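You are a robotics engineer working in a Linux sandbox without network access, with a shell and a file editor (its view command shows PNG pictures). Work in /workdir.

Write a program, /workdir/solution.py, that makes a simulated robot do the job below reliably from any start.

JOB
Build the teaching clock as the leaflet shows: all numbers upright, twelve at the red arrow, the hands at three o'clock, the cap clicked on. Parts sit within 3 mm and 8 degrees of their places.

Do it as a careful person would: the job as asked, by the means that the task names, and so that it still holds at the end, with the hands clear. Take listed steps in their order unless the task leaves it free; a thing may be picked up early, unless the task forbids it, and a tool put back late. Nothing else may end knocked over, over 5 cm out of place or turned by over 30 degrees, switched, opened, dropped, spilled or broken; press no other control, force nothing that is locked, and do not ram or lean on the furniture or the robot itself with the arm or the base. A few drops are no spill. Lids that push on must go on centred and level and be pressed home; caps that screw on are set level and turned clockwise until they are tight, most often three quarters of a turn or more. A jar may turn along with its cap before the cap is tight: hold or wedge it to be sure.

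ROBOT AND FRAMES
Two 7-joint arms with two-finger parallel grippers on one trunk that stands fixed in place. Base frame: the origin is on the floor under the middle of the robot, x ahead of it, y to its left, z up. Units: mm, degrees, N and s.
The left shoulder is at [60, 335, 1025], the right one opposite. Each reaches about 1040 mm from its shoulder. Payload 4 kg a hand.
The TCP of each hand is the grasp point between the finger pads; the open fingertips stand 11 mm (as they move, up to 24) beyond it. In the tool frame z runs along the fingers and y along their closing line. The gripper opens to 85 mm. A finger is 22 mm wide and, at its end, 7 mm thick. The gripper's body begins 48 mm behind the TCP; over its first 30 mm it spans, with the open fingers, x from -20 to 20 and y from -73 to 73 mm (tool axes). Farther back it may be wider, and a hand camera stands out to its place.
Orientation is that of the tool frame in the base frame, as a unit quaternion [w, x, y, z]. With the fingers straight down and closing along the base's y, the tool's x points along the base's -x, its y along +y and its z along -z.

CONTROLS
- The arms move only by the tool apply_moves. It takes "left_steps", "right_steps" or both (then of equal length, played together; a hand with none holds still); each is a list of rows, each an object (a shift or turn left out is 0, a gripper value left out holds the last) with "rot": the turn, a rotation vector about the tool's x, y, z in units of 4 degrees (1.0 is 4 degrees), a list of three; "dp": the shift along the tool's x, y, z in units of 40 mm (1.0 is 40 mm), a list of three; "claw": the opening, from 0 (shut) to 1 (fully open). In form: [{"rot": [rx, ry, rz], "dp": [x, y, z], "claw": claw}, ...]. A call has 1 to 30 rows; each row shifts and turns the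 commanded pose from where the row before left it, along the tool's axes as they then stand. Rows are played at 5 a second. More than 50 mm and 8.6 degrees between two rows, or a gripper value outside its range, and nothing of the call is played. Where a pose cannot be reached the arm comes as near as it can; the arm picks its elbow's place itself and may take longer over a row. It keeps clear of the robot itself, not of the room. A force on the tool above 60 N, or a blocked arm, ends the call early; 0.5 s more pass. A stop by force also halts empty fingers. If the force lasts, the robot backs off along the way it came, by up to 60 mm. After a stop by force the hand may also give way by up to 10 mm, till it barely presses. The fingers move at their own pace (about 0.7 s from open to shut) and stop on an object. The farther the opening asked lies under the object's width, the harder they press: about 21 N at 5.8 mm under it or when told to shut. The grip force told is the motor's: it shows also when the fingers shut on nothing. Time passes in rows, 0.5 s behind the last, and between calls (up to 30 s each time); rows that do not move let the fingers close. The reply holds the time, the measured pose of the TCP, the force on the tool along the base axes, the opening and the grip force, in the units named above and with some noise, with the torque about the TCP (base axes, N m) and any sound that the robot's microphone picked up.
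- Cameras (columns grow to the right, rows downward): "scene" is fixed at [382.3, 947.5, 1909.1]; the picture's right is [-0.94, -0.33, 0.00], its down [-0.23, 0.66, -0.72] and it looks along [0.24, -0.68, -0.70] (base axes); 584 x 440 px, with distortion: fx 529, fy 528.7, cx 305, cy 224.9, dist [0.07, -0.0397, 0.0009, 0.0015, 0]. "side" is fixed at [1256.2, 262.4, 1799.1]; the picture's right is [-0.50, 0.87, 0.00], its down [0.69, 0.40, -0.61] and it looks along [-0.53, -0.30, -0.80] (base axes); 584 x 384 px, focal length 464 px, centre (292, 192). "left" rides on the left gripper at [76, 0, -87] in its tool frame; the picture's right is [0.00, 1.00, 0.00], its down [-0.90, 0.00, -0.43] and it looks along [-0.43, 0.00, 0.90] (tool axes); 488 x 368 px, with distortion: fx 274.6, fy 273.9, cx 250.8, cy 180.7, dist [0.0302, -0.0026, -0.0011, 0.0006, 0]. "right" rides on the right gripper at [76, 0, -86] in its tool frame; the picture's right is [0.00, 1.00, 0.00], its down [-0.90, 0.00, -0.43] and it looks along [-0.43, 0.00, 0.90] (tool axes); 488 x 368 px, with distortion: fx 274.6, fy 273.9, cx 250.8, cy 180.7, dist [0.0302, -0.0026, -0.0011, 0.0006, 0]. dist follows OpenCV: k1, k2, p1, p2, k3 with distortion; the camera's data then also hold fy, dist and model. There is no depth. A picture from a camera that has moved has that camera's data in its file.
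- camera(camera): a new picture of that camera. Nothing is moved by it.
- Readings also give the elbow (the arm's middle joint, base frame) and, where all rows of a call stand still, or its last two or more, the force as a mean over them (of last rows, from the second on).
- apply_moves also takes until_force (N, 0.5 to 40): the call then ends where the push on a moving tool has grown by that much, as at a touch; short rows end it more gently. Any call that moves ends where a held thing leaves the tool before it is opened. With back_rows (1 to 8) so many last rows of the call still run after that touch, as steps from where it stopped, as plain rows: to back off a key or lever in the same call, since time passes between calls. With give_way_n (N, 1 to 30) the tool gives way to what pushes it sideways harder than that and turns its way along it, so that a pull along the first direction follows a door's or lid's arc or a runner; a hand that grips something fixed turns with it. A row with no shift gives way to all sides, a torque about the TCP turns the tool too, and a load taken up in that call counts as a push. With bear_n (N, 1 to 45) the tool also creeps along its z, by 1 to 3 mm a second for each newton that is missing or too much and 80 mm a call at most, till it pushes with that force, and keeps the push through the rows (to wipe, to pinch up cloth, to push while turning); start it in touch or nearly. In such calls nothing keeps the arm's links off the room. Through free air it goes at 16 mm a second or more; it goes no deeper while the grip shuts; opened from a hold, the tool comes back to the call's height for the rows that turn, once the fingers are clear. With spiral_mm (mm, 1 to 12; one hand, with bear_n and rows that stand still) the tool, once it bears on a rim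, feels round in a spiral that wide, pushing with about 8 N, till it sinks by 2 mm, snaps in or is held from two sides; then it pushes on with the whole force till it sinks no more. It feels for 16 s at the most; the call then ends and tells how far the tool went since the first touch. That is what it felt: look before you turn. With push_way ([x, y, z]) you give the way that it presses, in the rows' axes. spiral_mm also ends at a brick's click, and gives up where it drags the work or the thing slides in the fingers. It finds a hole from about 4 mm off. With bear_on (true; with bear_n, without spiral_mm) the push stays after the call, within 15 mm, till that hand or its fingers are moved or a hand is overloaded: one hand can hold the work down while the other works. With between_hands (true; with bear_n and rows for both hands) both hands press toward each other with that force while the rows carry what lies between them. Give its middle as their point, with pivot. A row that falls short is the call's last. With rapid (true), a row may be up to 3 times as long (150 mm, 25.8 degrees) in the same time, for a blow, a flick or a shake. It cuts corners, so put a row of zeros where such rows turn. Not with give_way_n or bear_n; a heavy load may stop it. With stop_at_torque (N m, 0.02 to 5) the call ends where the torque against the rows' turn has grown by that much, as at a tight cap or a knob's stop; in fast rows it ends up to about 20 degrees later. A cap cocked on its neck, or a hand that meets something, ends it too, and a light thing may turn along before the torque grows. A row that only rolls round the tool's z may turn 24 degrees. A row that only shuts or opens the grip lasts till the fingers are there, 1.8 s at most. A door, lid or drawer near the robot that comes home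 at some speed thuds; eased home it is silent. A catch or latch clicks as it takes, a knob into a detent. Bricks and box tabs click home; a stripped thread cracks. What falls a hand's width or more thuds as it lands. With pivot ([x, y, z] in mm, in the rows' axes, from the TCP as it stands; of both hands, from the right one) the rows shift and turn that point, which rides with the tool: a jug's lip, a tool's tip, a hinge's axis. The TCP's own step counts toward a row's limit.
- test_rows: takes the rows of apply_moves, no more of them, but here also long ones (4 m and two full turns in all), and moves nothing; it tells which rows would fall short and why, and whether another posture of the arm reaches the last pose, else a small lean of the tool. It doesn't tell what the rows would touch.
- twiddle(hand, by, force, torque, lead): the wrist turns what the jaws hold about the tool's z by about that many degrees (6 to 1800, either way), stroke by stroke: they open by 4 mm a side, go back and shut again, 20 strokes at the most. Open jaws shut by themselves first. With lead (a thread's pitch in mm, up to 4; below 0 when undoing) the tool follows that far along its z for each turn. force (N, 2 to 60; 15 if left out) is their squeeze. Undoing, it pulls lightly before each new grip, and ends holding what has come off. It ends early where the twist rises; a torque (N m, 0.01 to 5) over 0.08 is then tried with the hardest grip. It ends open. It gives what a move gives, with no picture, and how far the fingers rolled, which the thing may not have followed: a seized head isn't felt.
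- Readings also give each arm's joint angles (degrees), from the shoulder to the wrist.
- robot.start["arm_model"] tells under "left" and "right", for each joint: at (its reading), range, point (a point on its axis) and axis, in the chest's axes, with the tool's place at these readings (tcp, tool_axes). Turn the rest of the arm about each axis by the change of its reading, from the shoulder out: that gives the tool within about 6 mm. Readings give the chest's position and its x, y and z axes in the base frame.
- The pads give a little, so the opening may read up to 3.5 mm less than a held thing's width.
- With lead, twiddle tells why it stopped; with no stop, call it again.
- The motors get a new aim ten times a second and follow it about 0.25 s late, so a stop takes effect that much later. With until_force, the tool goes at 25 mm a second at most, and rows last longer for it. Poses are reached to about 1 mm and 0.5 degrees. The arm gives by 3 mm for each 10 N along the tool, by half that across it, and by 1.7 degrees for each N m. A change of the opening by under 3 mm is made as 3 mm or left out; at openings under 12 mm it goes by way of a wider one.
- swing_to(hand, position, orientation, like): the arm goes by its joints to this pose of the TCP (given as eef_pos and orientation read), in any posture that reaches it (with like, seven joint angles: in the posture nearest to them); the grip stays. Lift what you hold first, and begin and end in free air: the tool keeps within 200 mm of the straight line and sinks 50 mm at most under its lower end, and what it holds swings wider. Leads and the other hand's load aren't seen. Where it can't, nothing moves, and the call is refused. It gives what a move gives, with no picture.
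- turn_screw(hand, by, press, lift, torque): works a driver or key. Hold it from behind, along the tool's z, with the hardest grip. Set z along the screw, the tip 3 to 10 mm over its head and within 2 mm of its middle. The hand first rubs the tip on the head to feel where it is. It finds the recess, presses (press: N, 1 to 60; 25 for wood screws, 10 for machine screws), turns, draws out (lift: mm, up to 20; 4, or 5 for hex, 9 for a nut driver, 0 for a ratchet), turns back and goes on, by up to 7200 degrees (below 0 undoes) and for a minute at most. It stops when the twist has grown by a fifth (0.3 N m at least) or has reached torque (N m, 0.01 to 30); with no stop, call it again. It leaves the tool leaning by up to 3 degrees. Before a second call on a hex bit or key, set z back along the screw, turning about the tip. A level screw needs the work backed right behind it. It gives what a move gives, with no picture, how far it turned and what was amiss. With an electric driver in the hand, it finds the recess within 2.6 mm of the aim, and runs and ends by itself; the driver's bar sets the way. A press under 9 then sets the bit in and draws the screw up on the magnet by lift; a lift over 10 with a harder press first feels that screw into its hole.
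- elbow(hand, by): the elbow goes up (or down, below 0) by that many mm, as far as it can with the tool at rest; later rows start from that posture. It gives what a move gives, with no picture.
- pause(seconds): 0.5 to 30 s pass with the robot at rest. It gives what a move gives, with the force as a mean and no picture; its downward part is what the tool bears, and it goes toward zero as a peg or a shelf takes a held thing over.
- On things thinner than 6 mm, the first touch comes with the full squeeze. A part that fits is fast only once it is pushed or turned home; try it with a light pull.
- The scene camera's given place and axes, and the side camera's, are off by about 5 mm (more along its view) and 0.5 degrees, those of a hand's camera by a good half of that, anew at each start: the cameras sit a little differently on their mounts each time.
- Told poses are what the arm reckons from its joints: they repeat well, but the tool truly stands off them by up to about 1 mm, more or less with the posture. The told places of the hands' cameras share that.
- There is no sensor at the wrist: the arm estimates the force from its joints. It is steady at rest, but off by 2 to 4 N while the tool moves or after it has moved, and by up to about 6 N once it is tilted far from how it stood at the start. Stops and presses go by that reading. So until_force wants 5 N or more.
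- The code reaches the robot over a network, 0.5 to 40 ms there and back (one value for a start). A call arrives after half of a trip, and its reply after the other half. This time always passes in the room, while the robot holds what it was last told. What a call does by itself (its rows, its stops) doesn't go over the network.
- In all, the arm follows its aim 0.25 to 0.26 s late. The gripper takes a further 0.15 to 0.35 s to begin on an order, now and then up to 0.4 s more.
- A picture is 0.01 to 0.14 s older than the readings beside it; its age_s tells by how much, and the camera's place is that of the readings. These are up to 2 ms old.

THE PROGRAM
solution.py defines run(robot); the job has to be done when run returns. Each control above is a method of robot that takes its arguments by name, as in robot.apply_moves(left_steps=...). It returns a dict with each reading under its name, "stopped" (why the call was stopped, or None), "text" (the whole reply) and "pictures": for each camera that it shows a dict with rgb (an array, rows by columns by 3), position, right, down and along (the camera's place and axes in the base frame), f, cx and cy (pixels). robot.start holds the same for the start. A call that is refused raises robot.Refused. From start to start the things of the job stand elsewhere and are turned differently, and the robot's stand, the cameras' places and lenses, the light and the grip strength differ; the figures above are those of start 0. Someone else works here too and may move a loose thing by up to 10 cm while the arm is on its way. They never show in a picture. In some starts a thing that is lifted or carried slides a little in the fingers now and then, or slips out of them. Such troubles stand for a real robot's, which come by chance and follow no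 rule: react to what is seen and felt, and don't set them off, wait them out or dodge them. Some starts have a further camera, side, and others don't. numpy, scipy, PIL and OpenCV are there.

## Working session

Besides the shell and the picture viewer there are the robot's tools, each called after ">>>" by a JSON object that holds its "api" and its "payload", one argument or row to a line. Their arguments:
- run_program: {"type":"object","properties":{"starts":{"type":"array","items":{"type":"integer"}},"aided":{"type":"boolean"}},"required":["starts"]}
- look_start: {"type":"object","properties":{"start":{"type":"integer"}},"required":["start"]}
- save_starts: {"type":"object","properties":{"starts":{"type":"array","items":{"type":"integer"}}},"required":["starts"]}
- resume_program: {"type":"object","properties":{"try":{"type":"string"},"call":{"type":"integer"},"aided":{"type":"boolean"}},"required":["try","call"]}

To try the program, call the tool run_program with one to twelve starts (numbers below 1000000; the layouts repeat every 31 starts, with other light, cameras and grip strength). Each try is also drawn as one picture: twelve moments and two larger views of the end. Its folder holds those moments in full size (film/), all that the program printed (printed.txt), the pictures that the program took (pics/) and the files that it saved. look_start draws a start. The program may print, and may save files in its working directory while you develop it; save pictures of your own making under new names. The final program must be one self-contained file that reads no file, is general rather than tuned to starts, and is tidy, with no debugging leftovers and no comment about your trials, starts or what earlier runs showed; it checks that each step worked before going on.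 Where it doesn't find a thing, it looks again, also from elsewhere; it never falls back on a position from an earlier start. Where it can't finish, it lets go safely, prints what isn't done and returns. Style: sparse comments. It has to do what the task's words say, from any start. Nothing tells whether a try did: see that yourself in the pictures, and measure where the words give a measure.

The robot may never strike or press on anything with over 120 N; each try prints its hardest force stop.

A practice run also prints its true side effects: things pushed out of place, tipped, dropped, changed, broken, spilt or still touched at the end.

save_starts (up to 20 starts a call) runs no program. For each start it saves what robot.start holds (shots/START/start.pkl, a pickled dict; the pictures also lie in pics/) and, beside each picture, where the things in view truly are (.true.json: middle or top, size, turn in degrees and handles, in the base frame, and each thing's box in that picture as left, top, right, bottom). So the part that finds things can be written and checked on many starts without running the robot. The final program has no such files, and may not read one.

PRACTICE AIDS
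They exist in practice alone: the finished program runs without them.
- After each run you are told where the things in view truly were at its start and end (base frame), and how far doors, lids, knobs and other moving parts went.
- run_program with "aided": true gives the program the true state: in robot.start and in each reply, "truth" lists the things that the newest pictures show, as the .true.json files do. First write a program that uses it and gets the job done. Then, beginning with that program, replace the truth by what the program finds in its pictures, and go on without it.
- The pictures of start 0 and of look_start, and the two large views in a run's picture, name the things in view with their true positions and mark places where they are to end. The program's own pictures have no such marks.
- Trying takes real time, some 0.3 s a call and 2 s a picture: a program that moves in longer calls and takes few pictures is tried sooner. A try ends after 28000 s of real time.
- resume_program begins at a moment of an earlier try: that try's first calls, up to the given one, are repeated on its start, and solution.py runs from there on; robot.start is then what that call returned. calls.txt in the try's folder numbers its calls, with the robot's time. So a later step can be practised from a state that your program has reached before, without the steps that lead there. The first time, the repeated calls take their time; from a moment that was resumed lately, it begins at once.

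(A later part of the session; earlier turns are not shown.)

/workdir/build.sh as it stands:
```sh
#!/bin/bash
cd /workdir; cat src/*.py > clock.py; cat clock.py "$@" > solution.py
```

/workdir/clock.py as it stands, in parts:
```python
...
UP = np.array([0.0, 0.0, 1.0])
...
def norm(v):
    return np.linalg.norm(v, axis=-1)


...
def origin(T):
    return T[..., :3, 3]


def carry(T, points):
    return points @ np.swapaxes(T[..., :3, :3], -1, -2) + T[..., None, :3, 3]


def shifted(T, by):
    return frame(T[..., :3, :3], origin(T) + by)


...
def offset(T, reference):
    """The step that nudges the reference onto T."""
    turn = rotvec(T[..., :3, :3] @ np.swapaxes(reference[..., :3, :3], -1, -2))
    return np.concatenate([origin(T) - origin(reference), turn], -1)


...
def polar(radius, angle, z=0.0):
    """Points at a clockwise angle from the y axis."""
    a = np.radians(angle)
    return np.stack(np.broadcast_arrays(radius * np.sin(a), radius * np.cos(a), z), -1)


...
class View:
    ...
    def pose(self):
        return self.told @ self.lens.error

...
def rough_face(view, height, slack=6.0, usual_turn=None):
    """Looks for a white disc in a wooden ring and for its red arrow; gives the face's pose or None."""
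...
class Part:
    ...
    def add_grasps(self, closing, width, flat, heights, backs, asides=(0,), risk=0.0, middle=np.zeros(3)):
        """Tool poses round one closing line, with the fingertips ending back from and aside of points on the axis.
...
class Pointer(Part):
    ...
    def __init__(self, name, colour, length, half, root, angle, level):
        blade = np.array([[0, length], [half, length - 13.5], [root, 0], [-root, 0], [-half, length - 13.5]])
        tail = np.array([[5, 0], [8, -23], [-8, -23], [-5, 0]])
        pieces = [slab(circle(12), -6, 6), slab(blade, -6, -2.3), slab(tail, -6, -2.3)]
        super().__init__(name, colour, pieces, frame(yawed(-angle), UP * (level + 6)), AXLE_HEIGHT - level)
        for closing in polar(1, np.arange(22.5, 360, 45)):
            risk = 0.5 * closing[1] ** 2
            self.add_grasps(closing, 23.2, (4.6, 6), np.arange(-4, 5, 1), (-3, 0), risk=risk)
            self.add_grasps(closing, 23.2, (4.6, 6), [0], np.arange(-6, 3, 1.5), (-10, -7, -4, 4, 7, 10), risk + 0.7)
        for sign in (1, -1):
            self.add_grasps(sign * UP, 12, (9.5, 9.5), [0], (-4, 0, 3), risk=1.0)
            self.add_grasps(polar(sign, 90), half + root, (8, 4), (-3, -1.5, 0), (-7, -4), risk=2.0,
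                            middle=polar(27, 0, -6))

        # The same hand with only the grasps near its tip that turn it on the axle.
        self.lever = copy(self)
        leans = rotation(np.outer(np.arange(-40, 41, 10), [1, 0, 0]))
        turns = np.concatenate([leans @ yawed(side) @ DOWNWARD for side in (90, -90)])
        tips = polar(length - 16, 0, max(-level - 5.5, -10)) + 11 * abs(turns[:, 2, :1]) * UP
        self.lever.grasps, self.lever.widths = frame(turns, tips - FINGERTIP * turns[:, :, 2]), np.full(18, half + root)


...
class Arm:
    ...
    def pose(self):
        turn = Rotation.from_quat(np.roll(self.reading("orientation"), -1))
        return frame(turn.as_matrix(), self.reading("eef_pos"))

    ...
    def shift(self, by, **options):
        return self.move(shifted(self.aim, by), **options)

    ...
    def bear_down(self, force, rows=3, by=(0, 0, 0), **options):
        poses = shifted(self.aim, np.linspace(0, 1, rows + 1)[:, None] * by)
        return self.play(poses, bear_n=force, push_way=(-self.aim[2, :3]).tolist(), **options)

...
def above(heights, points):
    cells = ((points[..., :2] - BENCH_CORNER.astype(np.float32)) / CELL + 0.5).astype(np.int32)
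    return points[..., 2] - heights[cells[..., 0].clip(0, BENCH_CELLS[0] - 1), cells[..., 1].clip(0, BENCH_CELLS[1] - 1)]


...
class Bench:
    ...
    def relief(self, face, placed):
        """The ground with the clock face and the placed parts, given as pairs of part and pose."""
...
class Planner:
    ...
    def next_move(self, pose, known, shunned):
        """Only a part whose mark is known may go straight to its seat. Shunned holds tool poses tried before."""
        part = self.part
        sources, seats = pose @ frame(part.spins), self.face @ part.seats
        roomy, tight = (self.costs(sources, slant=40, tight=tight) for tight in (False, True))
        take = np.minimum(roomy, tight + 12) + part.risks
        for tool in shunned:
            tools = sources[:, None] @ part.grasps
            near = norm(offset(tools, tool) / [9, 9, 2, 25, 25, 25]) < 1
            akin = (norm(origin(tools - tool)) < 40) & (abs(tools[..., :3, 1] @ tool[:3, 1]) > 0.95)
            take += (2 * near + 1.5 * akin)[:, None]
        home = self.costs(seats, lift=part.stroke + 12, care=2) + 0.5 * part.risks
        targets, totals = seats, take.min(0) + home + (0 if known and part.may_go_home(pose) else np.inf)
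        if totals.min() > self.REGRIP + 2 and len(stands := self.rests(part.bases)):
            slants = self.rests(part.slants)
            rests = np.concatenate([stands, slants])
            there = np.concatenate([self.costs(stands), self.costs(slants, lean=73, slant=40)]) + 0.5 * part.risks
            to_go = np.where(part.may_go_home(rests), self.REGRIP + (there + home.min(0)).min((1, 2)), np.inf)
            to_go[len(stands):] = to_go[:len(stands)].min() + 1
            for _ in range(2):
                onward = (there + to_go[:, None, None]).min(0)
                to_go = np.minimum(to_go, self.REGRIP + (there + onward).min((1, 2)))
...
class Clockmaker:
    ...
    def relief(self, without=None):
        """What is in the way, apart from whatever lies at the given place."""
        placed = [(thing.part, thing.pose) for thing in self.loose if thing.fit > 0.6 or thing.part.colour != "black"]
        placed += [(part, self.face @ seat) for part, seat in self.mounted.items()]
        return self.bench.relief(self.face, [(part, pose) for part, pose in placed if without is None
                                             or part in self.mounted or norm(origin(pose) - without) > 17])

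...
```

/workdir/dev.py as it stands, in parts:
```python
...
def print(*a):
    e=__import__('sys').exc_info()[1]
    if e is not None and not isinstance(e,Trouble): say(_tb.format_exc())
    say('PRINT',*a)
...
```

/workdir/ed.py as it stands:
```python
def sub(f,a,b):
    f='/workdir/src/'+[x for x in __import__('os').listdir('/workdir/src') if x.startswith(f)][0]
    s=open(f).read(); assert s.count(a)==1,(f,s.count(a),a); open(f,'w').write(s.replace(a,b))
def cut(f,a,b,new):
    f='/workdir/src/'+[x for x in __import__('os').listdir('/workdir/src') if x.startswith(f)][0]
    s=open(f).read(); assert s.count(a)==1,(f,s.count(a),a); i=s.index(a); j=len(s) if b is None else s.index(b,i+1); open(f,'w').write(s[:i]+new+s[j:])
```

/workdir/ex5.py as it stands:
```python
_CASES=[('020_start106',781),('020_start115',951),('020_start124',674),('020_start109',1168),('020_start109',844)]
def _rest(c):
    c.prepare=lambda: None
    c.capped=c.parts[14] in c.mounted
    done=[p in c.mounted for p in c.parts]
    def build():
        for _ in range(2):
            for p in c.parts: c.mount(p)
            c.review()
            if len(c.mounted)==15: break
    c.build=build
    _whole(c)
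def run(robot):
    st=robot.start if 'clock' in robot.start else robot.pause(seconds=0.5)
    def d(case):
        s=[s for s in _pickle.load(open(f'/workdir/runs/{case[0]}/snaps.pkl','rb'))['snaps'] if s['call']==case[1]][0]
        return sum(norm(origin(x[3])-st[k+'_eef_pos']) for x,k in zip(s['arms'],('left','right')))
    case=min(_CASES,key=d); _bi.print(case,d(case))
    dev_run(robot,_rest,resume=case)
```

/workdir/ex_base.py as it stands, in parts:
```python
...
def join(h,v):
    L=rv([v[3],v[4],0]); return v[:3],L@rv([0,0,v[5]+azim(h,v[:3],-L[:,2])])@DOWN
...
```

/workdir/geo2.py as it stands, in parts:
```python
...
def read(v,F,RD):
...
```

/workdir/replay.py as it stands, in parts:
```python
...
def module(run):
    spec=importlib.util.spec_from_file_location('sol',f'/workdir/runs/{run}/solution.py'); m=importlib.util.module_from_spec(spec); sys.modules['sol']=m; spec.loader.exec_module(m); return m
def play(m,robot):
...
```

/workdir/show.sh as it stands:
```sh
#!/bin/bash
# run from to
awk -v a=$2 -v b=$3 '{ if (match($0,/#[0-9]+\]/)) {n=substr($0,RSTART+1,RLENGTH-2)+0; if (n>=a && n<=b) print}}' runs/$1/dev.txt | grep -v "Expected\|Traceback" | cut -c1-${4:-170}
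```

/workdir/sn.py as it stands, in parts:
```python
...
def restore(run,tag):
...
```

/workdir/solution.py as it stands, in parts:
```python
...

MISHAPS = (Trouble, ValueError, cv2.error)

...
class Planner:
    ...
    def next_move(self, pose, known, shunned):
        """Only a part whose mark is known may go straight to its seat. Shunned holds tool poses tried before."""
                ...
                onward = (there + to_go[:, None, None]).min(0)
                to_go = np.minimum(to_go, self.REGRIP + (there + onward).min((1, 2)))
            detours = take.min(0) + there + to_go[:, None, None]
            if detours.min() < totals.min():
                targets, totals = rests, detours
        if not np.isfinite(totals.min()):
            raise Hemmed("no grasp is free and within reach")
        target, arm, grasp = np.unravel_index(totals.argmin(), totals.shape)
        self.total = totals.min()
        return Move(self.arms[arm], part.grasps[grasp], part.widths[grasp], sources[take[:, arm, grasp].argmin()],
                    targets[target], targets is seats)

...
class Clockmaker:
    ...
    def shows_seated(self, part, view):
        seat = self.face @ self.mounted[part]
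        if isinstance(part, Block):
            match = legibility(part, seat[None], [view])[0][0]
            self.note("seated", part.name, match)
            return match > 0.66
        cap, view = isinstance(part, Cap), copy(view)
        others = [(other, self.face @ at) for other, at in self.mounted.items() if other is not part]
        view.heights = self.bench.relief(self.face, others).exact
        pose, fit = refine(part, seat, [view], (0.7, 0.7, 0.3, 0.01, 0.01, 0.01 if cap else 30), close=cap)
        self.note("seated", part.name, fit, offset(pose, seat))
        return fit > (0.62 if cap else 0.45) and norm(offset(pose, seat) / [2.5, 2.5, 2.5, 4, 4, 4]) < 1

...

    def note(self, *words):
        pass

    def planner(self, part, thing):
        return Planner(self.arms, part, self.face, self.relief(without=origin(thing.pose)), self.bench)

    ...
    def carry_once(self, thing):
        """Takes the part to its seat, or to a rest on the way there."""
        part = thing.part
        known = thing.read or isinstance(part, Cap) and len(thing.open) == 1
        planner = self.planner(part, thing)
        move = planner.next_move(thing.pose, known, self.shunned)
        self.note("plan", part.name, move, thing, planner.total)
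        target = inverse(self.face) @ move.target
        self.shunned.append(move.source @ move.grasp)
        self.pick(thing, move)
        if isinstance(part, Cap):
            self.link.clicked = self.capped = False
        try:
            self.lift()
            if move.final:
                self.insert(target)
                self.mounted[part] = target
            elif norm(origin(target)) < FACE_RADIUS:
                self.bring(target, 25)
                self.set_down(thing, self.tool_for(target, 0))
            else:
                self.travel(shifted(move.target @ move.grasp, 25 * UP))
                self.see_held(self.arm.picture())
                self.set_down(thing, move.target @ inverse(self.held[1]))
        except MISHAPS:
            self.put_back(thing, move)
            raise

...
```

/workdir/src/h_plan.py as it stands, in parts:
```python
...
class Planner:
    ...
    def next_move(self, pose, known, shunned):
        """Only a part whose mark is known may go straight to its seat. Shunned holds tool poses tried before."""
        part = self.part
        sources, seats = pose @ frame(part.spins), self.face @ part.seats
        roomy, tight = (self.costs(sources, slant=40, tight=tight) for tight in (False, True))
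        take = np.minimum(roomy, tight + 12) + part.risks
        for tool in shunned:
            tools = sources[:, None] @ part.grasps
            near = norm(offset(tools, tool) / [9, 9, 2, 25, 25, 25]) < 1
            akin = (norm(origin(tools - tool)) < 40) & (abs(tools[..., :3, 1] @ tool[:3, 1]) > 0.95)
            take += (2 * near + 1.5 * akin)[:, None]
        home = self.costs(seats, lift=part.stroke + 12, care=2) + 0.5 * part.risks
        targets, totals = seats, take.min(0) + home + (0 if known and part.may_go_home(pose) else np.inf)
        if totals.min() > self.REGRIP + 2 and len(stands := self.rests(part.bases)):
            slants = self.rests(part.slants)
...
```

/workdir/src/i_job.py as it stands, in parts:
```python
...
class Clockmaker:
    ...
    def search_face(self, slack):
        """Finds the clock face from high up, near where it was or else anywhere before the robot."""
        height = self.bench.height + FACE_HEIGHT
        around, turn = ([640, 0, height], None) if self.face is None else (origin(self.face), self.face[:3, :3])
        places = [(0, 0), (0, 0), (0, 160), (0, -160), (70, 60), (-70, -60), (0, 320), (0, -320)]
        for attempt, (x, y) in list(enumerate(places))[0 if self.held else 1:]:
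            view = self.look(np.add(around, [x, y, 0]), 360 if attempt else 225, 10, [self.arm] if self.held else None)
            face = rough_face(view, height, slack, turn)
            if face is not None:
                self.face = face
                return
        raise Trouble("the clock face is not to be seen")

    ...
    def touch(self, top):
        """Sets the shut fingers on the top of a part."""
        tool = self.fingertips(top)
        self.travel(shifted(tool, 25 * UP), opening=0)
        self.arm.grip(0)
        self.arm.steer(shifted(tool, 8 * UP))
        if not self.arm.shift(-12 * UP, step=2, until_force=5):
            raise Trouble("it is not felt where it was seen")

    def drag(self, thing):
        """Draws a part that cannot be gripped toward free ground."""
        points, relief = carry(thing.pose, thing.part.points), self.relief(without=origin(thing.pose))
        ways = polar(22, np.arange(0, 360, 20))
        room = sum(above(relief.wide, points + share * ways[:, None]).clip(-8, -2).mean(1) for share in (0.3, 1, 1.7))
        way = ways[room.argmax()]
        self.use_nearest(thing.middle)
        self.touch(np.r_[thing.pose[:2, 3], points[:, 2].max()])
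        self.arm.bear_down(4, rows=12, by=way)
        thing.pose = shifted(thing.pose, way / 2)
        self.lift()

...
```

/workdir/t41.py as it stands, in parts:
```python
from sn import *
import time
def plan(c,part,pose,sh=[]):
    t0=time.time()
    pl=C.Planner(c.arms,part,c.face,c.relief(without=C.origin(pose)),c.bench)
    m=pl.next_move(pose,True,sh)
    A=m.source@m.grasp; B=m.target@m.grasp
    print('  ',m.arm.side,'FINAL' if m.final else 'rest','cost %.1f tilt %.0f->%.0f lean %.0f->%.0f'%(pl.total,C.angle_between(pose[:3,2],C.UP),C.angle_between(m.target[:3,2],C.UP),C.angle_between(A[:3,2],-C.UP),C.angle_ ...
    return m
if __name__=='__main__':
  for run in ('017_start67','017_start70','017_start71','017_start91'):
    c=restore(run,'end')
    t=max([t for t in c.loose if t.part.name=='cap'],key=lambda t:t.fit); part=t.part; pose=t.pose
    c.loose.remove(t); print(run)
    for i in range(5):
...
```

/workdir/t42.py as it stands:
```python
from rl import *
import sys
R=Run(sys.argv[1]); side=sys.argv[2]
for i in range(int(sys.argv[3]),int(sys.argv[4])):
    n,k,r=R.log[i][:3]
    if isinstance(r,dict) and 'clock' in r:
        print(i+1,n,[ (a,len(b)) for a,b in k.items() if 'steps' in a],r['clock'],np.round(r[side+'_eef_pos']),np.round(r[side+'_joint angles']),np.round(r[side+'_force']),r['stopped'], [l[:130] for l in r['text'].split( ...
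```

```bash
cd /workdir; grep -h "PLAN.*w1[06] " runs/024*/dev.txt | grep -v "cost 0.0" | cut -c1-120 | head; python3 t42.py 024_start132 left 519 525 | cut -c1-100; cat > t58.py <<'E'
from t41 import *
for run,name in (('024_start132','hour hand'),('024_start127','minute hand')):
    c=restore(run,'end'); t=[t for t in c.loose if t.part.name==name]; t=max(t,key=lambda t:t.fit)
    pts=C.carry(t.pose,t.part.points); rel=c.relief(without=C.origin(t.pose)); ways=C.polar(22,np.arange(0,360,20))
    print(run,C.origin(t.pose),'axis',t.pose[:3,1])
    for m in ('wide','narrow','exact'):
      for f in ('mean',):
        room=sum(C.above(getattr(rel,m),pts+s*ways[:,None]).clip(-8,-2).mean(1) for s in (0.3,1,1.7))
        print(m,ways[room.argmax()],room-room.max())
    try: plan(c,t.part,t.pose)
    except C.Trouble as e: print(e)
E
python3 t58.py
```

```text
[917 #634] PLAN minute hand left w10 tilt 180 lean 40->70 cost 13.4 tip [ 0.  24.4 -4.4] rest
[805 #546] PLAN minute hand right w10 tilt 180 lean 40->70 cost 13.5 tip [ 0.  22.5 -3.6] rest
[904 #611] PLAN minute hand left w10 tilt 180 lean 50->60 cost 14.7 tip [ 0.  21.6 -4.5] rest
[928 #630] PLAN hour hand right w16 tilt 180 lean 40->70 cost 13.1 tip [ 0.  22.5 -3.6] rest
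[714 #518] PLAN minute hand left w10 tilt 180 lean 50->60 cost 13.2 tip [ 0.  21.6 -4.5] rest
[886 #591] PLAN hour hand right w16 tilt 180 lean 50->60 cost 12.6 tip [ 0.  21.6 -3. ] rest
520 apply_moves [('left_steps', 1)] 749.2 [670. 185. 915.] [ 21.  50.  20.  54. -15.  78.   8.] [-1.
521 apply_moves [('left_steps', 1)] 750.0 [670. 185. 916.] [ 21.  50.  20.  54. -16.  78.   9.] [-1.
522 apply_moves [('left_steps', 1)] 750.7 [671. 185. 915.] [ 21.  50.  20.  54. -16.  78.   9.] [-1.
523 apply_moves [('left_steps', 7)] 752.9 [669. 185. 907.] [ 21.  50.  20.  55. -16.  76.   9.] [-1.
524 apply_moves [('left_steps', 12)] 755.8 [677. 205. 904.] [ 19.  51.  20.  54. -16.  77.  11.] [-2
525 apply_moves [('left_steps', 1)] 756.5 [677. 206. 940.] [ 19.  50.  20.  50. -15.  82.  10.] [-2.
024_start132 [668.7 183.6 877.7] axis [-0.2 -1.  -0. ]
wide [ 7.5 20.7  0. ] [-1.1  0.  -0.5 -2.  -4.5 -7.8 -8.3 -8.3 -6.  -3.2 -3.4 -6.  -8.4 -9.4 -9.  -7.5 -4.5 -2.8]
narrow [ 7.5 20.7  0. ] [-1.   0.  -0.4 -1.4 -2.9 -5.1 -7.5 -6.6 -3.3 -0.7 -1.9 -4.2 -7.5 -8.1 -7.2 -5.5 -3.7 -2.3]
exact [ 7.5 20.7  0. ] [-0.7  0.  -0.4 -1.3 -2.2 -4.4 -6.3 -5.9 -2.5 -0.4 -1.2 -3.6 -6.1 -7.  -6.2 -4.1 -3.  -1.9]
   left FINAL cost 15.0 tilt 0->0 lean 0->0 [ 6.5  2.7 -1.5] at [0. 0. 6.] 6.9s
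024_start127 [581.4 100.6 881.1] axis [-0.8 -0.6  0.1]
wide [21.7  3.8  0. ] [-0.4 -0.2 -0.2 -0.1  0.  -0.3 -1.4 -3.4 -4.5 -4.9 -4.5 -3.2 -3.5 -5.  -5.  -3.9 -2.5 -1.1]
narrow [19.1 11.   0. ] [-0.1 -0.  -0.   0.  -0.  -0.  -0.3 -1.5 -3.3 -3.6 -2.3 -0.8 -1.5 -3.6 -3.9 -2.1 -0.9 -0.3]
exact [ 7.5 20.7  0. ] [-0.   0.  -0.   0.   0.  -0.  -0.1 -1.1 -2.8 -3.  -1.7 -0.4 -1.  -3.  -3.4 -1.6 -0.6 -0.1]
no grasp is free and within reach
```

```bash
cd /workdir; cat > tmp/e6.py <<'E'
from ed import *
sub('d_','''            self.add_grasps(polar(sign, 90), half + root, (8, 4), (-3, -1.5, 0), (-7, -4), risk=2.0,
                            middle=polar(27, 0, -6))
''','''            self.add_grasps(polar(sign, 90), half + root, (8, 4), (-3, -1.5, 0), (-7, -4), risk=2.0,
                            middle=polar(27, 0, -6))
            for along, width in ((-24, 16), (length - 17, half + root)):
                self.add_grasps(polar(sign, 90), width, (8, 4), [-0.3], (-5, -2.5, 0), risk=5.0,
                                middle=polar(along, 0, -4))
''')
cut('h_','        for tool in shunned:','        home =','''        tools, tries = sources[:, None] @ part.grasps, 0
        for tool in shunned:
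            tries = tries + (norm(offset(tools, tool) / [9, 9, 2, 25, 25, 25]) < 1)
            akin = (norm(origin(tools - tool)) < 40) & (abs(tools[..., :3, 1] @ tool[:3, 1]) > 0.95)
            take += (np.where(tries > 1, np.inf, 2 * tries) + 1.5 * akin)[:, None]
''')
sub('i_','''            if face is not None:
                self.face = face
                return
''','''            if face is not None:
                self.face = face if slack > 1 else shifted(face, (height - face[2, 3]) * UP)
                return
''')
sub('i_','if not self.arm.shift(-12 * UP, step=2, until_force=5):','if not self.arm.shift(-16 * UP, step=2, until_force=5):')
sub('i_','''        self.touch(np.r_[thing.pose[:2, 3], points[:, 2].max()])
        self.arm.bear_down(4,''','''        place = thing.pose[:2, 3]
        self.touch(np.r_[place, points[norm(points[:, :2] - place) < 10, 2].max()])
        self.arm.bear_down(6,''')
E
python3 tmp/e6.py; grep -n "slack" src/i_job.py src/c_dial.py; sed -n '/def next_move/,/home =/p' src/h_plan.py
```

```text
src/i_job.py:119:    def search_face(self, slack):
src/i_job.py:126:            face = rough_face(view, height, slack, turn)
src/i_job.py:128:                self.face = face if slack > 1 else shifted(face, (height - face[2, 3]) * UP)
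src/i_job.py:134:        face = locate_face(view, self.face, slack=0.3, enough=45)
src/i_job.py:232:                        self.search_face(slack=6.0)
src/i_job.py:246:        self.search_face(slack=0.3)
src/i_job.py:304:            self.search_face(slack=0.3)
src/i_job.py:334:                self.search_face(slack=0.3)
src/i_job.py:386:                self.search_face(slack=0.3)
src/i_job.py:391:            face = locate_face(view, self.face, slack=0.1, enough=20)
src/i_job.py:403:        if not np.isfinite(self.arm.strain(shifted(tool, height * UP), slack=10)):
src/i_job.py:603:                self.search_face(slack=0.3)
src/c_dial.py:3:def rough_face(view, height, slack=6.0, usual_turn=None):
src/c_dial.py:28:        face = None if turn is None else locate_face(view, frame(turn, centre), slack, enough=50)
src/c_dial.py:100:def locate_face(view, guess, slack=0.8, enough=24):
src/c_dial.py:101:    """Refines the face's pose from one picture; slack is the doubt about its height."""
src/c_dial.py:106:        return np.r_[dial_errors(view, level(x), marks), x[2] / slack, 0.02 * x]
src/c_dial.py:126:        seen = locate_face(view, face, slack=4.0)
    def next_move(self, pose, known, shunned):
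        """Only a part whose mark is known may go straight to its seat. Shunned holds tool poses tried before."""
        part = self.part
        sources, seats = pose @ frame(part.spins), self.face @ part.seats
        roomy, tight = (self.costs(sources, slant=40, tight=tight) for tight in (False, True))
        take = np.minimum(roomy, tight + 12) + part.risks
        tools, tries = sources[:, None] @ part.grasps, 0
        for tool in shunned:
            tries = tries + (norm(offset(tools, tool) / [9, 9, 2, 25, 25, 25]) < 1)
            akin = (norm(origin(tools - tool)) < 40) & (abs(tools[..., :3, 1] @ tool[:3, 1]) > 0.95)
            take += (np.where(tries > 1, np.inf, 2 * tries) + 1.5 * akin)[:, None]
        home = self.costs(seats, lift=part.stroke + 12, care=2) + 0.5 * part.risks
```

```bash
cd /workdir; cat > tmp/e7.py <<'E'
from ed import *
cut('h_','        tools, tries = sources','        home =','''        tools = sources[:, None] @ part.grasps
        tries, akin = np.zeros((2,) + tools.shape[:2])
        for tool in shunned:
            tries += norm(offset(tools, tool) / [9, 9, 2, 25, 25, 25]) < 1
            akin += (norm(origin(tools - tool)) < 40) & (abs(tools[..., :3, 1] @ tool[:3, 1]) > 0.95)
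        take += np.where(tries > 1, np.inf, 2 * tries + 1.5 * akin)[:, None]
''')
s=open('src/i_job.py').read().replace('self.search_face(slack=0.3)','self.search_face()').replace('self.search_face(slack=6.0)','self.search_face(height_known=False)')
open('src/i_job.py','w').write(s)
sub('i_','def search_face(self, slack):','def search_face(self, height_known=True):')
sub('i_','rough_face(view, height, slack, turn)','rough_face(view, height, 0.3 if height_known else 6.0, turn)')
sub('i_','face if slack > 1 else shifted(face, (height - face[2, 3]) * UP)','shifted(face, height_known * (height - face[2, 3]) * UP)')
E
python3 tmp/e7.py; ./build.sh dev.py ex5.py; python3 t58.py | grep -v "^wide\|^narrow\|^exact"; grep "=====" runs/024_start{127,132}/dev.txt | grep hand
```

```text
024_start132 [668.7 183.6 877.7] axis [-0.2 -1.  -0. ]
   left FINAL cost 11.7 tilt 0->0 lean 0->0 [  0.  -24.   -4.3] at [0. 0. 6.] 7.4s
024_start127 [581.4 100.6 881.1] axis [-0.8 -0.6  0.1]
   left rest cost 18.6 tilt 153->70 lean 55->50 [ 0.  47.2 -1.8] at [-273.5  -47.8   10.1] 5.9s
runs/024_start127/dev.txt:[700 #487] ===== hour hand (resume call 487)
runs/024_start127/dev.txt:[731 #511] ===== minute hand (resume call 511)
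runs/024_start127/dev.txt:[1119 #764] ===== minute hand (resume call 764)
runs/024_start127/dev.txt:[1379 #942] ===== minute hand (resume call 942)
runs/024_start127/dev.txt:[1688 #1163] ===== minute hand (resume call 1163)
runs/024_start132/dev.txt:[672 #464] ===== hour hand (resume call 464)
runs/024_start132/dev.txt:[1011 #686] ===== hour hand (resume call 686)
runs/024_start132/dev.txt:[1306 #870] ===== hour hand (resume call 870)
runs/024_start132/dev.txt:[1591 #1041] ===== hour hand (resume call 1041)
```

```bash
cd /workdir; sed -i "s/^_CASES=.*/_CASES=[('024_start127',764),('024_start132',686)]/" ex5.py; ./build.sh dev.py ex5.py
```

```text
(no output)
```

>>> {"api": "resume_program", "payload": {
  "try": "024_start132",
  "call": 686
}}

```text
start 132: the program ran to its end; ended at 1308 s after 194 calls; force stops 0; side effects: none; picture: runs/025_start132/film.png
truly, at the start (base frame, mm): teaching clock face middle [614.0, 92.0, 878.0], turned -91.0 degrees; number seven block middle [505.0, 386.0, 867.0], turned -126.0 degrees; number two block middle [568.0, 434.0, 872.0], turned 103.0 degrees; number twelve block middle [527.0, 297.0, 872.0], turned 165.0 degrees; number nine block middle [537.0, 510.0, 872.0], turned 126.0 degrees; number four block middle [697.0, 551.0, 864.0], turned -11.0 degrees; number five block middle [731.0, 364.0, 872.0], turned 3.0 degrees; number one block middle [597.0, -88.0, 872.0], turned -10.0 degrees; number ten block middle [551.0, -283.0, 872.0], turned 146.0 degrees; number six block middle [640.0, -286.0, 872.0], turned 117.0 degrees; number eleven block middle [721.0, -278.0, 872.0], turned -24.0 degrees; number three block middle [688.0, -223.0, 872.0], turned -42.0 degrees; number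 eight block middle [633.0, -225.0, 872.0], turned 115.0 degrees; hour hand middle [671.0, 323.0, 865.0], turned 122.0 degrees; minute hand middle [695.0, -95.0, 865.0], turned -69.0 degrees; axle cap middle [736.0, -339.0, 860.0], turned 13.0 degrees
truly, at the end (base frame, mm): teaching clock face middle [644.0, 87.0, 878.0], turned -90.0 degrees; number seven block middle [563.0, 134.0, 874.0], turned -91.0 degrees; number two block middle [691.0, 6.0, 874.0], turned -89.0 degrees; number twelve block middle [738.0, 87.0, 874.0], turned -90.0 degrees; number nine block middle [644.0, 181.0, 874.0], turned -88.0 degrees; number four block middle [597.0, 6.0, 874.0], turned -90.0 degrees; number five block middle [562.0, 40.0, 874.0], turned -90.0 degrees; number one block middle [725.0, 40.0, 874.0], turned -91.0 degrees; number ten block middle [692.0, 169.0, 874.0], turned -90.0 degrees; number six block middle [550.0, 87.0, 874.0], turned -90.0 degrees; number eleven block middle [726.0, 134.0, 874.0], turned -90.0 degrees; number three block middle [643.0, -7.0, 874.0], turned -90.0 degrees; number eight block middle [597.0, 168.0, 874.0], turned -90.0 degrees; hour hand middle [644.0, 76.0, 877.0], turned -178.0 degrees; minute hand middle [667.0, 87.0, 889.0], turned -90.0 degrees; axle cap middle [644.0, 87.0, 904.0], turned 38.0 degrees
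('024_start132', 686) 4.202067704921257
missing [] capped True retries 3
```

>>> {"api": "resume_program", "payload": {
  "try": "024_start127",
  "call": 764
}}

```text
start 127: the program ran to its end; ended at 1255 s after 98 calls; force stops 0; side effects: none; picture: runs/026_start127/film.png
truly, at the start (base frame, mm): teaching clock face middle [635.0, 150.0, 878.0], turned -90.0 degrees; number seven block middle [565.0, 502.0, 872.0], turned 167.0 degrees; number two block middle [525.0, 581.0, 860.0], turned 70.0 degrees; number twelve block middle [682.0, 414.0, 872.0], turned 41.0 degrees; number nine block middle [546.0, 368.0, 872.0], turned -160.0 degrees; number four block middle [761.0, 355.0, 864.0], turned 86.0 degrees; number five block middle [519.0, 313.0, 872.0], turned 165.0 degrees; number one block middle [513.0, -13.0, 872.0], turned -125.0 degrees; number ten block middle [565.0, -131.0, 872.0], turned -4.0 degrees; number six block middle [691.0, -142.0, 872.0], turned 113.0 degrees; number eleven block middle [575.0, -63.0, 872.0], turned -90.0 degrees; number three block middle [679.0, -251.0, 872.0], turned -1.0 degrees; number eight block middle [536.0, -220.0, 872.0], turned -32.0 degrees; hour hand middle [711.0, 515.0, 865.0], turned -177.0 degrees; minute hand middle [691.0, -52.0, 865.0], turned 25.0 degrees; axle cap middle [698.0, -192.0, 867.0], turned 84.0 degrees
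truly, at the end (base frame, mm): teaching clock face middle [634.0, 150.0, 878.0], turned -90.0 degrees; number seven block middle [552.0, 196.0, 874.0], turned -90.0 degrees; number two block middle [681.0, 68.0, 874.0], turned -89.0 degrees; number twelve block middle [728.0, 150.0, 874.0], turned -90.0 degrees; number nine block middle [633.0, 243.0, 874.0], turned -90.0 degrees; number four block middle [587.0, 68.0, 874.0], turned -88.0 degrees; number five block middle [552.0, 103.0, 874.0], turned -89.0 degrees; number one block middle [716.0, 103.0, 874.0], turned -89.0 degrees; number ten block middle [681.0, 231.0, 874.0], turned -90.0 degrees; number six block middle [539.0, 149.0, 874.0], turned -90.0 degrees; number eleven block middle [715.0, 197.0, 874.0], turned -90.0 degrees; number three block middle [634.0, 56.0, 874.0], turned -90.0 degrees; number eight block middle [587.0, 231.0, 874.0], turned -90.0 degrees; hour hand middle [634.0, 138.0, 877.0], turned -178.0 degrees; minute hand middle [657.0, 149.0, 889.0], turned -90.0 degrees; axle cap middle [634.0, 150.0, 904.0], turned 146.0 degrees
('024_start127', 764) 1.7590576696884765
missing [] capped True retries 0
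```

```bash
cd /workdir; ./show.sh 025_start132 0 200 150 | grep "PLAN\|PRINT\|insert\|stop:\|spiral" | head -24; echo; ./show.sh 024_start132 0 16 200 | head; cat src/c_dial.py
```

```text
[1021 #6] PLAN hour hand left w16 tilt 0 lean 0->0 cost 11.7 tip [  0.  -24.   -4.3] FINAL
[1042 #18] PRINT The hour hand needs another try: the fingers did not get hold of it.
[1048 #23] PLAN hour hand left w16 tilt 0 lean 0->0 cost 13.2 tip [  0.  -24.   -4.3] FINAL
[1065 #31] PRINT The hour hand needs another try: the fingers did not get hold of it.
[1071 #36] PLAN hour hand left w23 tilt 0 lean 0->0 cost 16.4 tip [ 9.2  3.8 -1.5] FINAL
[1090 #46] PRINT The hour hand needs another try: the fingers did not get hold of it.
[1096 #51] PLAN hour hand left w16 tilt 0 lean 0->0 cost 16.6 tip [  0.  -24.   -4.3] FINAL
[1120 #71]   stop: stopped in row 13 (left hand): the held thing left the tool; the commanded pose is now the measured one
[1124 #71] insert hour hand [-0.5  0.8  2.6  0.1 -0.   0.1]
[1132 #78] PLAN minute hand right w23 tilt 0 lean 10->10 cost 1.1 tip [-0.2  0.5 -2. ] FINAL
[1156 #99] insert minute hand [ 0.1 -0.1 15.4  0.2  0.5  0.2]
[1172 #109] PLAN cap right w20 tilt 90 lean 2->0 cost 9.4 tip [-0.  5. -3.] rest
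[1215 #131] PLAN cap left w20 tilt 90 lean 20->40 cost 6.0 tip [-0.   2.3  0.6] rest
[1260 #152] PLAN cap left w20 tilt 0 lean 0->0 cost 0.3 tip [ 0.  0. -5.] FINAL
[1280 #169] insert cap [ 0.3  0.   0.1 -0.  -0.2 -0.2]

[27 #14] PRINT The left camera is not measured yet: the pictures of the dial do not agree.
# ---------------------------------------------------------------- the clock face in pictures

def rough_face(view, height, slack=6.0, usual_turn=None):
    """Looks for a white disc in a wooden ring and for its red arrow; gives the face's pose or None."""
    below = view.ground([view.centre], height)[0]
    reach = np.arange(-330, 331, 3)
    points = lattice(reach, reach, [0])[:, :, 0] + below
    rgb = view.colours(points)
    seen = np.isfinite(rgb[..., 0]).astype(np.float32)
    white = np.nan_to_num(rgb.min(-1)) / np.percentile(view.rgb.min(-1), 99)
    radius = norm(lattice(*[np.arange(-120, 121, 3)] * 2))
    means = []
    for inner, outer in ((10, 45), (52, 69), (78, 118)):
        ring = ((radius > inner) & (radius < outer)).astype(np.float32)
        share, total = (cv2.filter2D(a, -1, ring / ring.sum(), borderType=cv2.BORDER_CONSTANT)
                        for a in (seen, white.astype(np.float32)))
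        means.append(np.where(share > 0.7, total / np.maximum(share, 0.1), np.nan))
    score = np.nan_to_num(means[1] - means[2]) * (means[0] > 0.6)
    for _ in range(3):
        peak = np.unravel_index(score.argmax(), score.shape)
        if score[peak] < 0.15:
            break
        centre = points[peak]
        score[norm(points - centre) < 60] = 0
        centre = centre_dial(view, centre)
        turn = arrow_turn(view, centre)
        turn = usual_turn if turn is None else turn
        face = None if turn is None else locate_face(view, frame(turn, centre), slack, enough=50)
        if face is not None:
            return face
    return None


def arrow_turn(view, centre):
    """The turn of the face that the red arrow gives: a red patch on the dial with no red around it."""
    angles = np.arange(0, 360, 1.0)
    rgb = view.colours(centre + polar(np.array([52, 55, 61, 63, 65, 67, 76, 79]), angles[:, None]))
    red = np.nan_to_num((rgb[..., 0] - 1.6 * rgb[..., 1]) / (rgb[..., 0] + 20) * 5).clip(0, 1)
    arrow, beyond = (sum(np.roll(red[:, rings].mean(1), k) for k in range(-4, 5))
                     for rings in ([2, 3, 4, 5], [0, 1, 6, 7]))
    score = arrow - 2 * beyond - np.roll(arrow, 11) - np.roll(arrow, -11)
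    if score.max() < 2:
        return None
    near = score.argmax() + np.arange(-7, 8)
    return yawed(-np.average(near, weights=red[near % 360, 2:6].sum(1)))


def centre_dial(view, centre):
    """Moves a rough middle of the dial to that of the circle where white turns to wood."""
    angles, radii = np.arange(0, 360, 4.0), np.arange(60, 88, 0.5)
    for _ in range(3):
        blue = view.colours(centre + polar(radii, angles[:, None]))[..., 2]
        fall = np.nan_to_num(blue[:, :-6] - blue[:, 6:])
        clear = fall.max(1) > 0.5 * np.percentile(fall.max(1), 80)
        radius, ways = radii[fall.argmax(1) + 3][clear], polar(1, angles[clear])[:, :2]
        if clear.sum() > 20:
            fit = least_squares(lambda x: ways @ x[:2] + x[2] - radius, [0, 0, DIAL_RADIUS], loss="cauchy")
            centre = centre + np.r_[fit.x[:2], 0]
    return centre


def dial_marks(view, face):
    """Pixels on the dial's rim and on its minute ticks, with the ticks' angles."""
    angles, across = np.arange(3, 360, 6.0), np.linspace(-4, 4, 33)
    rgb = np.nan_to_num(view.colours(carry(face, polar(DIAL_RADIUS + across, angles[:, None]))))
    white, wood = rgb[:, :4].mean(1), rgb[:, -4:].mean(1)
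    share = (rgb[..., 2] - wood[:, 2:]) / np.maximum(white - wood, 1)[:, 2:]
    radius = DIAL_RADIUS - 4.125 + 0.25 * share.sum(1)
    good = ((white[:, 2] > 1.25 * wood[:, 2] + 5) & (white[:, 2] > 0.62 * np.percentile(white[:, 2], 90))
            & (wood[:, 0] > 0.45 * white[:, 0]) & (wood[:, 1] > 0.55 * wood[:, 0])
            & (abs(radius - DIAL_RADIUS) < 3.2) & (rgb.min((1, 2)) > 0))
    rim = view.project(carry(face, polar(radius, angles)))[good]

    angles, across = np.arange(6, 360, 6.0), np.linspace(-2.6, 2.6, 27)
    strips = polar(np.linspace(66.5, 70, 6), (angles[:, None] + across)[..., None])
    rgb = np.nan_to_num(view.colours(carry(face, strips))).mean(2)
    grey = rgb[..., :2].mean(-1)
    paper = np.maximum(grey[:, :3].mean(1), grey[:, -3:].mean(1))
    ink = paper[:, None] - grey
    ink = (ink - 0.3 * ink.max(1, keepdims=True)).clip(1e-6)
    middle = (ink * across).sum(1) / ink.sum(1)
    good = ((np.minimum(grey[:, 0], grey[:, -1]) > 0.85 * paper) & (ink.max(1) > 0.025 * paper)
            & (rgb[:, [0, -1], 2].min(1) > 0.65 * np.percentile(rgb[..., 2], 90)))
    ticks = view.project(carry(face, polar(68.25, angles + middle)))[good]
    return rim, ticks, angles[good]


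def dial_errors(view, face, marks):
    """How far, in pixels, the marks lie from where that pose of the face puts them."""
    rim, ticks, angles = marks
    camera = inverse(face) @ view.pose
    rays = view.rays(np.vstack([rim, ticks])) @ camera[:3, :3].T
    depth = -camera[2, 3] / rays[:, 2]
    points = origin(camera) + rays * depth[:, None]
    radial = norm(points[:len(rim)]) - DIAL_RADIUS
    sideways = dot(points[len(rim):], polar(1, angles + 90))
    return np.concatenate([radial, sideways]) * view.focal / depth


def locate_face(view, guess, slack=0.8, enough=24):
    """Refines the face's pose from one picture; slack is the doubt about its height."""
    def level(x):
        return nudged(guess, np.r_[x[:3], 0, 0, x[3]])

    def errors(x):
        return np.r_[dial_errors(view, level(x), marks), x[2] / slack, 0.02 * x]

    x = np.zeros(4)
    for _ in range(5):
        marks = dial_marks(view, level(x))
        if len(marks[0]) < 6:
            return None
        x, before = least_squares(errors, x, loss="cauchy", f_scale=0.5).x, x
        if norm(x - before) < 0.1:
            break
    fitting = abs(errors(x)[:-5]) < 0.8
    if fitting.sum() < max(enough, 0.7 * len(fitting)) or fitting[len(marks[0]):].sum() < 8:
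        return None
    return level(x)


def calibrate(lens, views, face, height=None):
    """Solves for the error of the camera's mount and for the face's pose from several pictures."""
    marks = []
    for view in views:
        seen = locate_face(view, face, slack=4.0)
        if seen is None:
            seen = rough_face(view, face[2, 3])
        if seen is not None:
            marks.append((view, dial_marks(view, seen)))
    if len(marks) < 3:
        raise Trouble("the dial is not seen well enough to calibrate the camera")

    def posed(x):
        lens.error = nudged(np.eye(4), x[:6])
        return nudged(face, np.r_[x[6:9], 0, 0, x[9]])

    def errors(x):
        pose = posed(x)
        touched = 0 if height is None else 30 * (pose[2, 3] - height)
        fits = [dial_errors(view, pose, m) for view, m in marks]
        return np.concatenate([np.tanh(np.concatenate(fits) / 3) * 3, x[:3] / 2, x[3:6] * 5, [touched]])

    start = np.r_[offset(lens.error, np.eye(4)), np.zeros(4)]
    fit = least_squares(errors, start)
    if np.median(abs(fit.fun)) > 0.6:
        raise Trouble("the pictures of the dial do not agree")
    return posed(fit.x)
```

```bash
cd /workdir; cp -r src src_026; cat > final.py <<'E'
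import glob,re
s=''.join(open(f).read() for f in sorted(glob.glob('src/*.py')))
s=s.replace('''    def note(self, *words):
        pass

''','')
s=s.replace('''        planner = self.planner(part, thing)
        move = planner.next_move(''','''        move = self.planner(part, thing).next_move(''')
s=''.join(l for l in s.splitlines(True) if 'self.note(' not in l and 'self.total' not in l)
open('solution.py','w').write(s)
E
python3 - <<'E'
from ed import *
sub('a_','MISHAPS = (Trouble, ValueError, cv2.error)','MISHAPS = (Trouble, ValueError, IndexError, cv2.error)')
E
python3 final.py; python3 -c "import solution"; wc solution.py; awk 'length>120{print FILENAME": "FNR": "length}' solution.py; python3 -m pyflakes solution.py 2>&1 | head; grep -n "#" solution.py | grep -v '^[0-9]*:[.+#]* [.+#]* ' | head -30; python3 - <<'E'
import re
s=open('/workdir/solution.py').read()
for n in sorted(set(re.findall(r'def (\w+)',s))|set(re.findall(r'^([A-Z_]+)\b',s,re.M))|set(re.findall(r'self\.(\w+)',s))):
    if len(re.findall(r'\b'+n+r'\b',s))<2: print('unused',n)
E
sed -n '/def pick/,$p' solution.py
```

```text
 1943 11184 95909 solution.py
solution.py: 1114: 121
python3.13: No module named pyflakes
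16:# The clock face. Its frame lies on the dial, with y toward twelve.
23:# The hand: how far the fingertips stand beyond the TCP, the full opening, and the opening beyond a part's width.
43:# ---------------------------------------------------------------- geometry
128:# ---------------------------------------------------------------- pictures
207:# ---------------------------------------------------------------- the clock face in pictures
357:# ---------------------------------------------------------------- the parts
559:# ---------------------------------------------------------------- the parts in pictures
856:# ---------------------------------------------------------------- the arms
1050:# ---------------------------------------------------------------- the bench and what is in the way
1054:# Boxes round the hand in the tool frame. Those of side 1 or -1 ride on a finger, with y from its pad.
1228:# ---------------------------------------------------------------- choosing grasps
1322:# ---------------------------------------------------------------- the job
unused run
    def pick(self, thing, move):
        part, arm = thing.part, move.arm
        self.use(arm)
        tool = move.source @ move.grasp
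        away = 35 * way_out(tool)
        self.travel(shifted(tool, away), move.width + LEEWAY)
        views, doubt = [self.screen(arm.picture())], (1, 1, 0.03, 0.01, 0.01, 0.2)
        pose, fit = refine(part, move.source, views, doubt, read=thing.read)
        if fit < 0.6:
            pose, fit = refine(part, move.source, views, doubt, read=thing.read, close=True)
        if fit < 0.5 or norm(offset(pose, move.source)) > 6:
            raise Trouble("it no longer lies where it was seen")
        tool = pose @ move.grasp
        arm.steer(shifted(tool, away))
        arm.shift(-away, step=5, until_force=8)
        if norm(origin(arm.pose) - origin(tool)) > 2:
            raise Trouble("the fingers met something on the way down")
        arm.grip(0)
        if not -4.5 < arm.opening - move.width < 2.5:
            arm.grip(move.width + LEEWAY)
            raise Trouble("the fingers did not get hold of it")
        self.held = part, shifted(inverse(move.grasp), origin(inverse(arm.pose) @ tool) * [1, 0, 1])
        self.loose.remove(thing)

    def see_held(self, view):
        """Brings the pose of the part in the fingers up to date."""
        part, grip = self.held
        pose, fit = in_fingers(part, view.tool @ grip, view)
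        if fit < 0.35 or view.opening < 8:
            raise Trouble("it is not seen in the fingers")
        self.held = part, inverse(view.tool) @ pose
        return fit

    def bring(self, target, height):
        """Carries the part to that height over a target in the face's frame, looking at the dial on the way."""
        arm = self.arm
        for attempt in range(4):
            turn = (self.face @ target @ inverse(self.held[1]))[:3, :3]
            self.travel(self.raised(arm.regarding(origin(self.face), 190 + 45 * attempt, turn)))
            view = arm.picture()
            self.see_held(view)
            if not self.see_face(view):
                self.search_face()
                continue
            self.skim(shifted(self.tool_for(target, height), height * UP))
            view = arm.picture()
            self.see_held(view)
            face = locate_face(view, self.face, slack=0.1, enough=20)
            if face is not None and norm(offset(face, self.face)) < 3:
                self.face = shifted(self.face, (origin(face @ target) - origin(self.face @ target)) * [1, 1, 0])
                return
            if attempt:
                return
        raise Trouble("the dial is not to be seen")

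    def tool_for(self, target, height):
        """The tool's pose that holds the part at a target in the face's frame, if that pose is free."""
        tool = self.face @ target @ inverse(self.held[1])
        if not np.isfinite(self.arm.strain(shifted(tool, height * UP), slack=10)):
            raise Trouble("its place is out of reach")
        if self.relief().clearance(tool[None], self.arm.opening + LEEWAY - 3, tight=True)[0] < -1.5:
            raise Trouble("it sits so in the fingers that they would touch the clock")
        return tool

    def release(self):
        self.arm.grip(self.arm.opening + LEEWAY)
        self.held = None
        if abs(self.arm.aim[2, 1]) > 0.2:
            self.arm.shift(25 * way_out(self.arm.aim), step=8)
        self.lift()

    def set_down(self, thing, tool):
        """Lowers the part until it touches, and notes where it is."""
        arm, (part, grip) = self.arm, self.held
        arm.move(shifted(tool, -2 * UP), step=4, until_force=7)
        thing.pose = arm.pose @ grip
        self.loose.append(thing)
        self.release()

    def insert(self, seat):
        """Lowers the part home, feeling round for the hole where it meets a rim."""
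        arm, part = self.arm, self.held[0]
        for _ in range(3):
            self.bring(seat, part.stroke + 10)
            tool = self.tool_for(seat, 0)
            arm.steer(shifted(tool, (part.stroke + 2.5) * UP))
            arm.shift(-(part.stroke + 3.5) * UP, step=3, until_force=7)
            if 3.5 < arm.pose[2, 3] - tool[2, 3] < part.stroke:
                arm.bear_down(13)
            if arm.pose[2, 3] - tool[2, 3] > part.stroke - 2.5:
                arm.bear_down(10, spiral_mm=4)
            if arm.pose[2, 3] - tool[2, 3] < part.stroke - 5.5:
                return self.release()
        raise Trouble("it does not go home")

    def planner(self, part, thing):
        return Planner(self.arms, part, self.face, self.relief(without=origin(thing.pose)), self.bench)

    def straighten(self, thing):
        """Turns a hand on the axle to its place."""
        move = self.planner(thing.part.lever, thing).turning(thing.pose)
        self.pick(thing, move)
        angle, axle = offset(move.target, self.arm.pose @ self.held[1])[5], frame(p=origin(self.face))
        turns = frame(yawed(np.linspace(0, angle, int(abs(angle) / 4) + 2)))
        self.arm.play(axle @ turns @ inverse(axle) @ self.arm.aim, until_force=12)
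        self.release()
        self.mounted[thing.part] = thing.part.seats[0]

    def carry_once(self, thing):
        """Takes the part to its seat, or to a rest on the way there."""
        part = thing.part
        known = thing.read or isinstance(part, Cap) and len(thing.open) == 1
        move = self.planner(part, thing).next_move(thing.pose, known, self.shunned)
        target = inverse(self.face) @ move.target
        self.shunned.append(move.source @ move.grasp)
        self.pick(thing, move)
        if isinstance(part, Cap):
            self.link.clicked = self.capped = False
        try:
            self.lift()
            if move.final:
                self.insert(target)
                self.mounted[part] = target
            elif norm(origin(target)) < FACE_RADIUS:
                self.bring(target, 25)
                self.set_down(thing, self.tool_for(target, 0))
            else:
                self.travel(shifted(move.target @ move.grasp, 25 * UP))
                self.see_held(self.arm.picture())
                self.set_down(thing, move.target @ inverse(self.held[1]))
        except MISHAPS:
            self.put_back(thing, move)
            raise

    def advance(self, part):
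        """Brings a loose part a move nearer to its seat. What sits on the axle is not lifted off again."""
        covered = self.capped or any(later in self.mounted for later in self.parts[self.parts.index(part):])
        thing = self.find_on_axle(part) if covered and isinstance(part, Pointer) else self.find(part)
        error = offset(thing.pose, self.face @ part.seats[0])
        on_axle = norm(error[:3]) < 15 if covered else norm(error[:3]) < 5 and thing.pose[2, 2] > 0.95
        if isinstance(part, Block) or not on_axle:
            try:
                self.carry_once(thing)
            except Hemmed:
                self.drag(thing)
        elif isinstance(part, Pointer) and abs(error[5]) > 3:
            self.straighten(thing)
        else:
            self.loose.remove(thing)
            self.mounted[part] = part.seats[0]
            return
        if part in self.mounted and not self.check(part, [self.arm.picture()]):
            raise Trouble("it is not seen in its place")

    def put_back(self, thing, move):
        """Returns the part to where it was taken; if it has fallen, notes where to look for it.

        Where it fell over its seat, it may have gone home by itself.
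        """
        arm = self.arm
        self.link.call("pause", seconds=1)
        if self.held and arm.opening > 8:
            try:
                tool = move.source @ move.grasp
                self.travel(shifted(tool, 30 * UP))
                return self.set_down(thing, shifted(tool, -6 * UP))
            except Trouble:
                pass
        self.held = None
        place = np.r_[(arm.pose @ inverse(move.grasp))[:2, 3], self.bench.height + 22]
        self.loose.append(Guess(thing.part, frame(p=place)))
        if move.final and norm(place[:2] - move.target[:2, 3]) < 20:
            self.mounted[thing.part] = inverse(self.face) @ move.target
            if self.check(thing.part, []):
                self.loose.pop()

    def use_nearest(self, point):
        self.use(min(self.arms, key=lambda arm: norm(point - arm.shoulder)))

    def touch(self, top):
        """Sets the shut fingers on the top of a part."""
        tool = self.fingertips(top)
        self.travel(shifted(tool, 25 * UP), opening=0)
        self.arm.grip(0)
        self.arm.steer(shifted(tool, 8 * UP))
        if not self.arm.shift(-16 * UP, step=2, until_force=5):
            raise Trouble("it is not felt where it was seen")

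    def drag(self, thing):
        """Draws a part that cannot be gripped toward free ground."""
        points, relief = carry(thing.pose, thing.part.points), self.relief(without=origin(thing.pose))
        ways = polar(22, np.arange(0, 360, 20))
        room = sum(above(relief.wide, points + share * ways[:, None]).clip(-8, -2).mean(1) for share in (0.3, 1, 1.7))
        way = ways[room.argmax()]
        self.use_nearest(thing.middle)
        place = thing.pose[:2, 3]
        self.touch(np.r_[place, points[norm(points[:, :2] - place) < 10, 2].max()])
        self.arm.bear_down(6, rows=12, by=way)
        thing.pose = shifted(thing.pose, way / 2)
        self.lift()

    def press_home(self, cap):
        """Presses on the cap until it clicks."""
        self.use_nearest(origin(self.face))
        if not self.check(cap, []):
            raise Trouble("it is not seen on the axle")
        self.touch(origin(self.face @ cap.seats[0]) + cap.corners[:, 2].max() * UP)
        arm = self.arm
        arm.bear_down(6)
        before = arm.pose[2, 3]
        for force in (15, 25, 35, 45):
            if not self.link.clicked:
                arm.bear_down(force, rows=5)
        arm.bear_down(6, rows=5)
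        sunk = 1.0 < before - arm.pose[2, 3] < 3
        if not (self.link.clicked or sunk):
            arm.shift(-17 * UP, step=1.5)
            arm.shift(17 * UP)
        self.capped = self.link.clicked or sunk
        arm.shift(25 * UP)
        if not self.capped:
            raise Trouble("it has not clicked")

    def mount(self, part):
        self.shunned = []
        for _ in range(12):
            try:
                if part not in self.mounted:
                    self.advance(part)
                if part not in self.mounted:
                    continue
                if isinstance(part, Cap) and not self.capped:
                    self.press_home(part)
                return
            except Lost as trouble:
                return print(f"The {part.name} is left out for now: {trouble}.")
            except MISHAPS as trouble:
                print(f"The {part.name} needs another try: {trouble}.")
                self.arm.move(self.raised(self.arm.aim))

    def review(self):
        """Looks the clock over; parts that are out of place count as loose again."""
        views = []
        for _ in range(2):
            views.append(self.look(origin(self.face), 290, 14, unlike=views))
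            if not self.see_face(views[-1]):
                self.search_face()
        for part in list(self.mounted):
            if not self.check(part, views):
                print(f"The {part.name} is no longer in its place.")

    def build(self):
        self.prepare()
        for count in (3, 6, 9, 12, 13, 14, 15):
            due = self.parts[:count]
            for _ in range(4):
                for part in due:
                    self.mount(part)
                if count in (12, 14, 15):
                    self.review()
                if all(part in self.mounted for part in due):
                    break
            else:
                raise Trouble("the leaflet's next step cannot follow")

    def clear_away(self):
        """Takes both hands away from the clock."""
        for arm in sorted(self.arms, key=lambda arm: arm is not self.arm):
            self.arm = arm
            self.travel(arm.rest, FULL_OPENING)


def run(robot):
    maker = Clockmaker(robot)
    for step in (maker.build, maker.clear_away):
        try:
            step()
        except MISHAPS as trouble:
            print(f"Stopped: {trouble}.")
    undone = [part.name for part in maker.parts if part not in maker.mounted]
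    if not undone and not maker.capped:
        undone = ["the click of the cap"]
    print("Not done: " + ", ".join(undone) + "." if undone else "The clock is built.")
```

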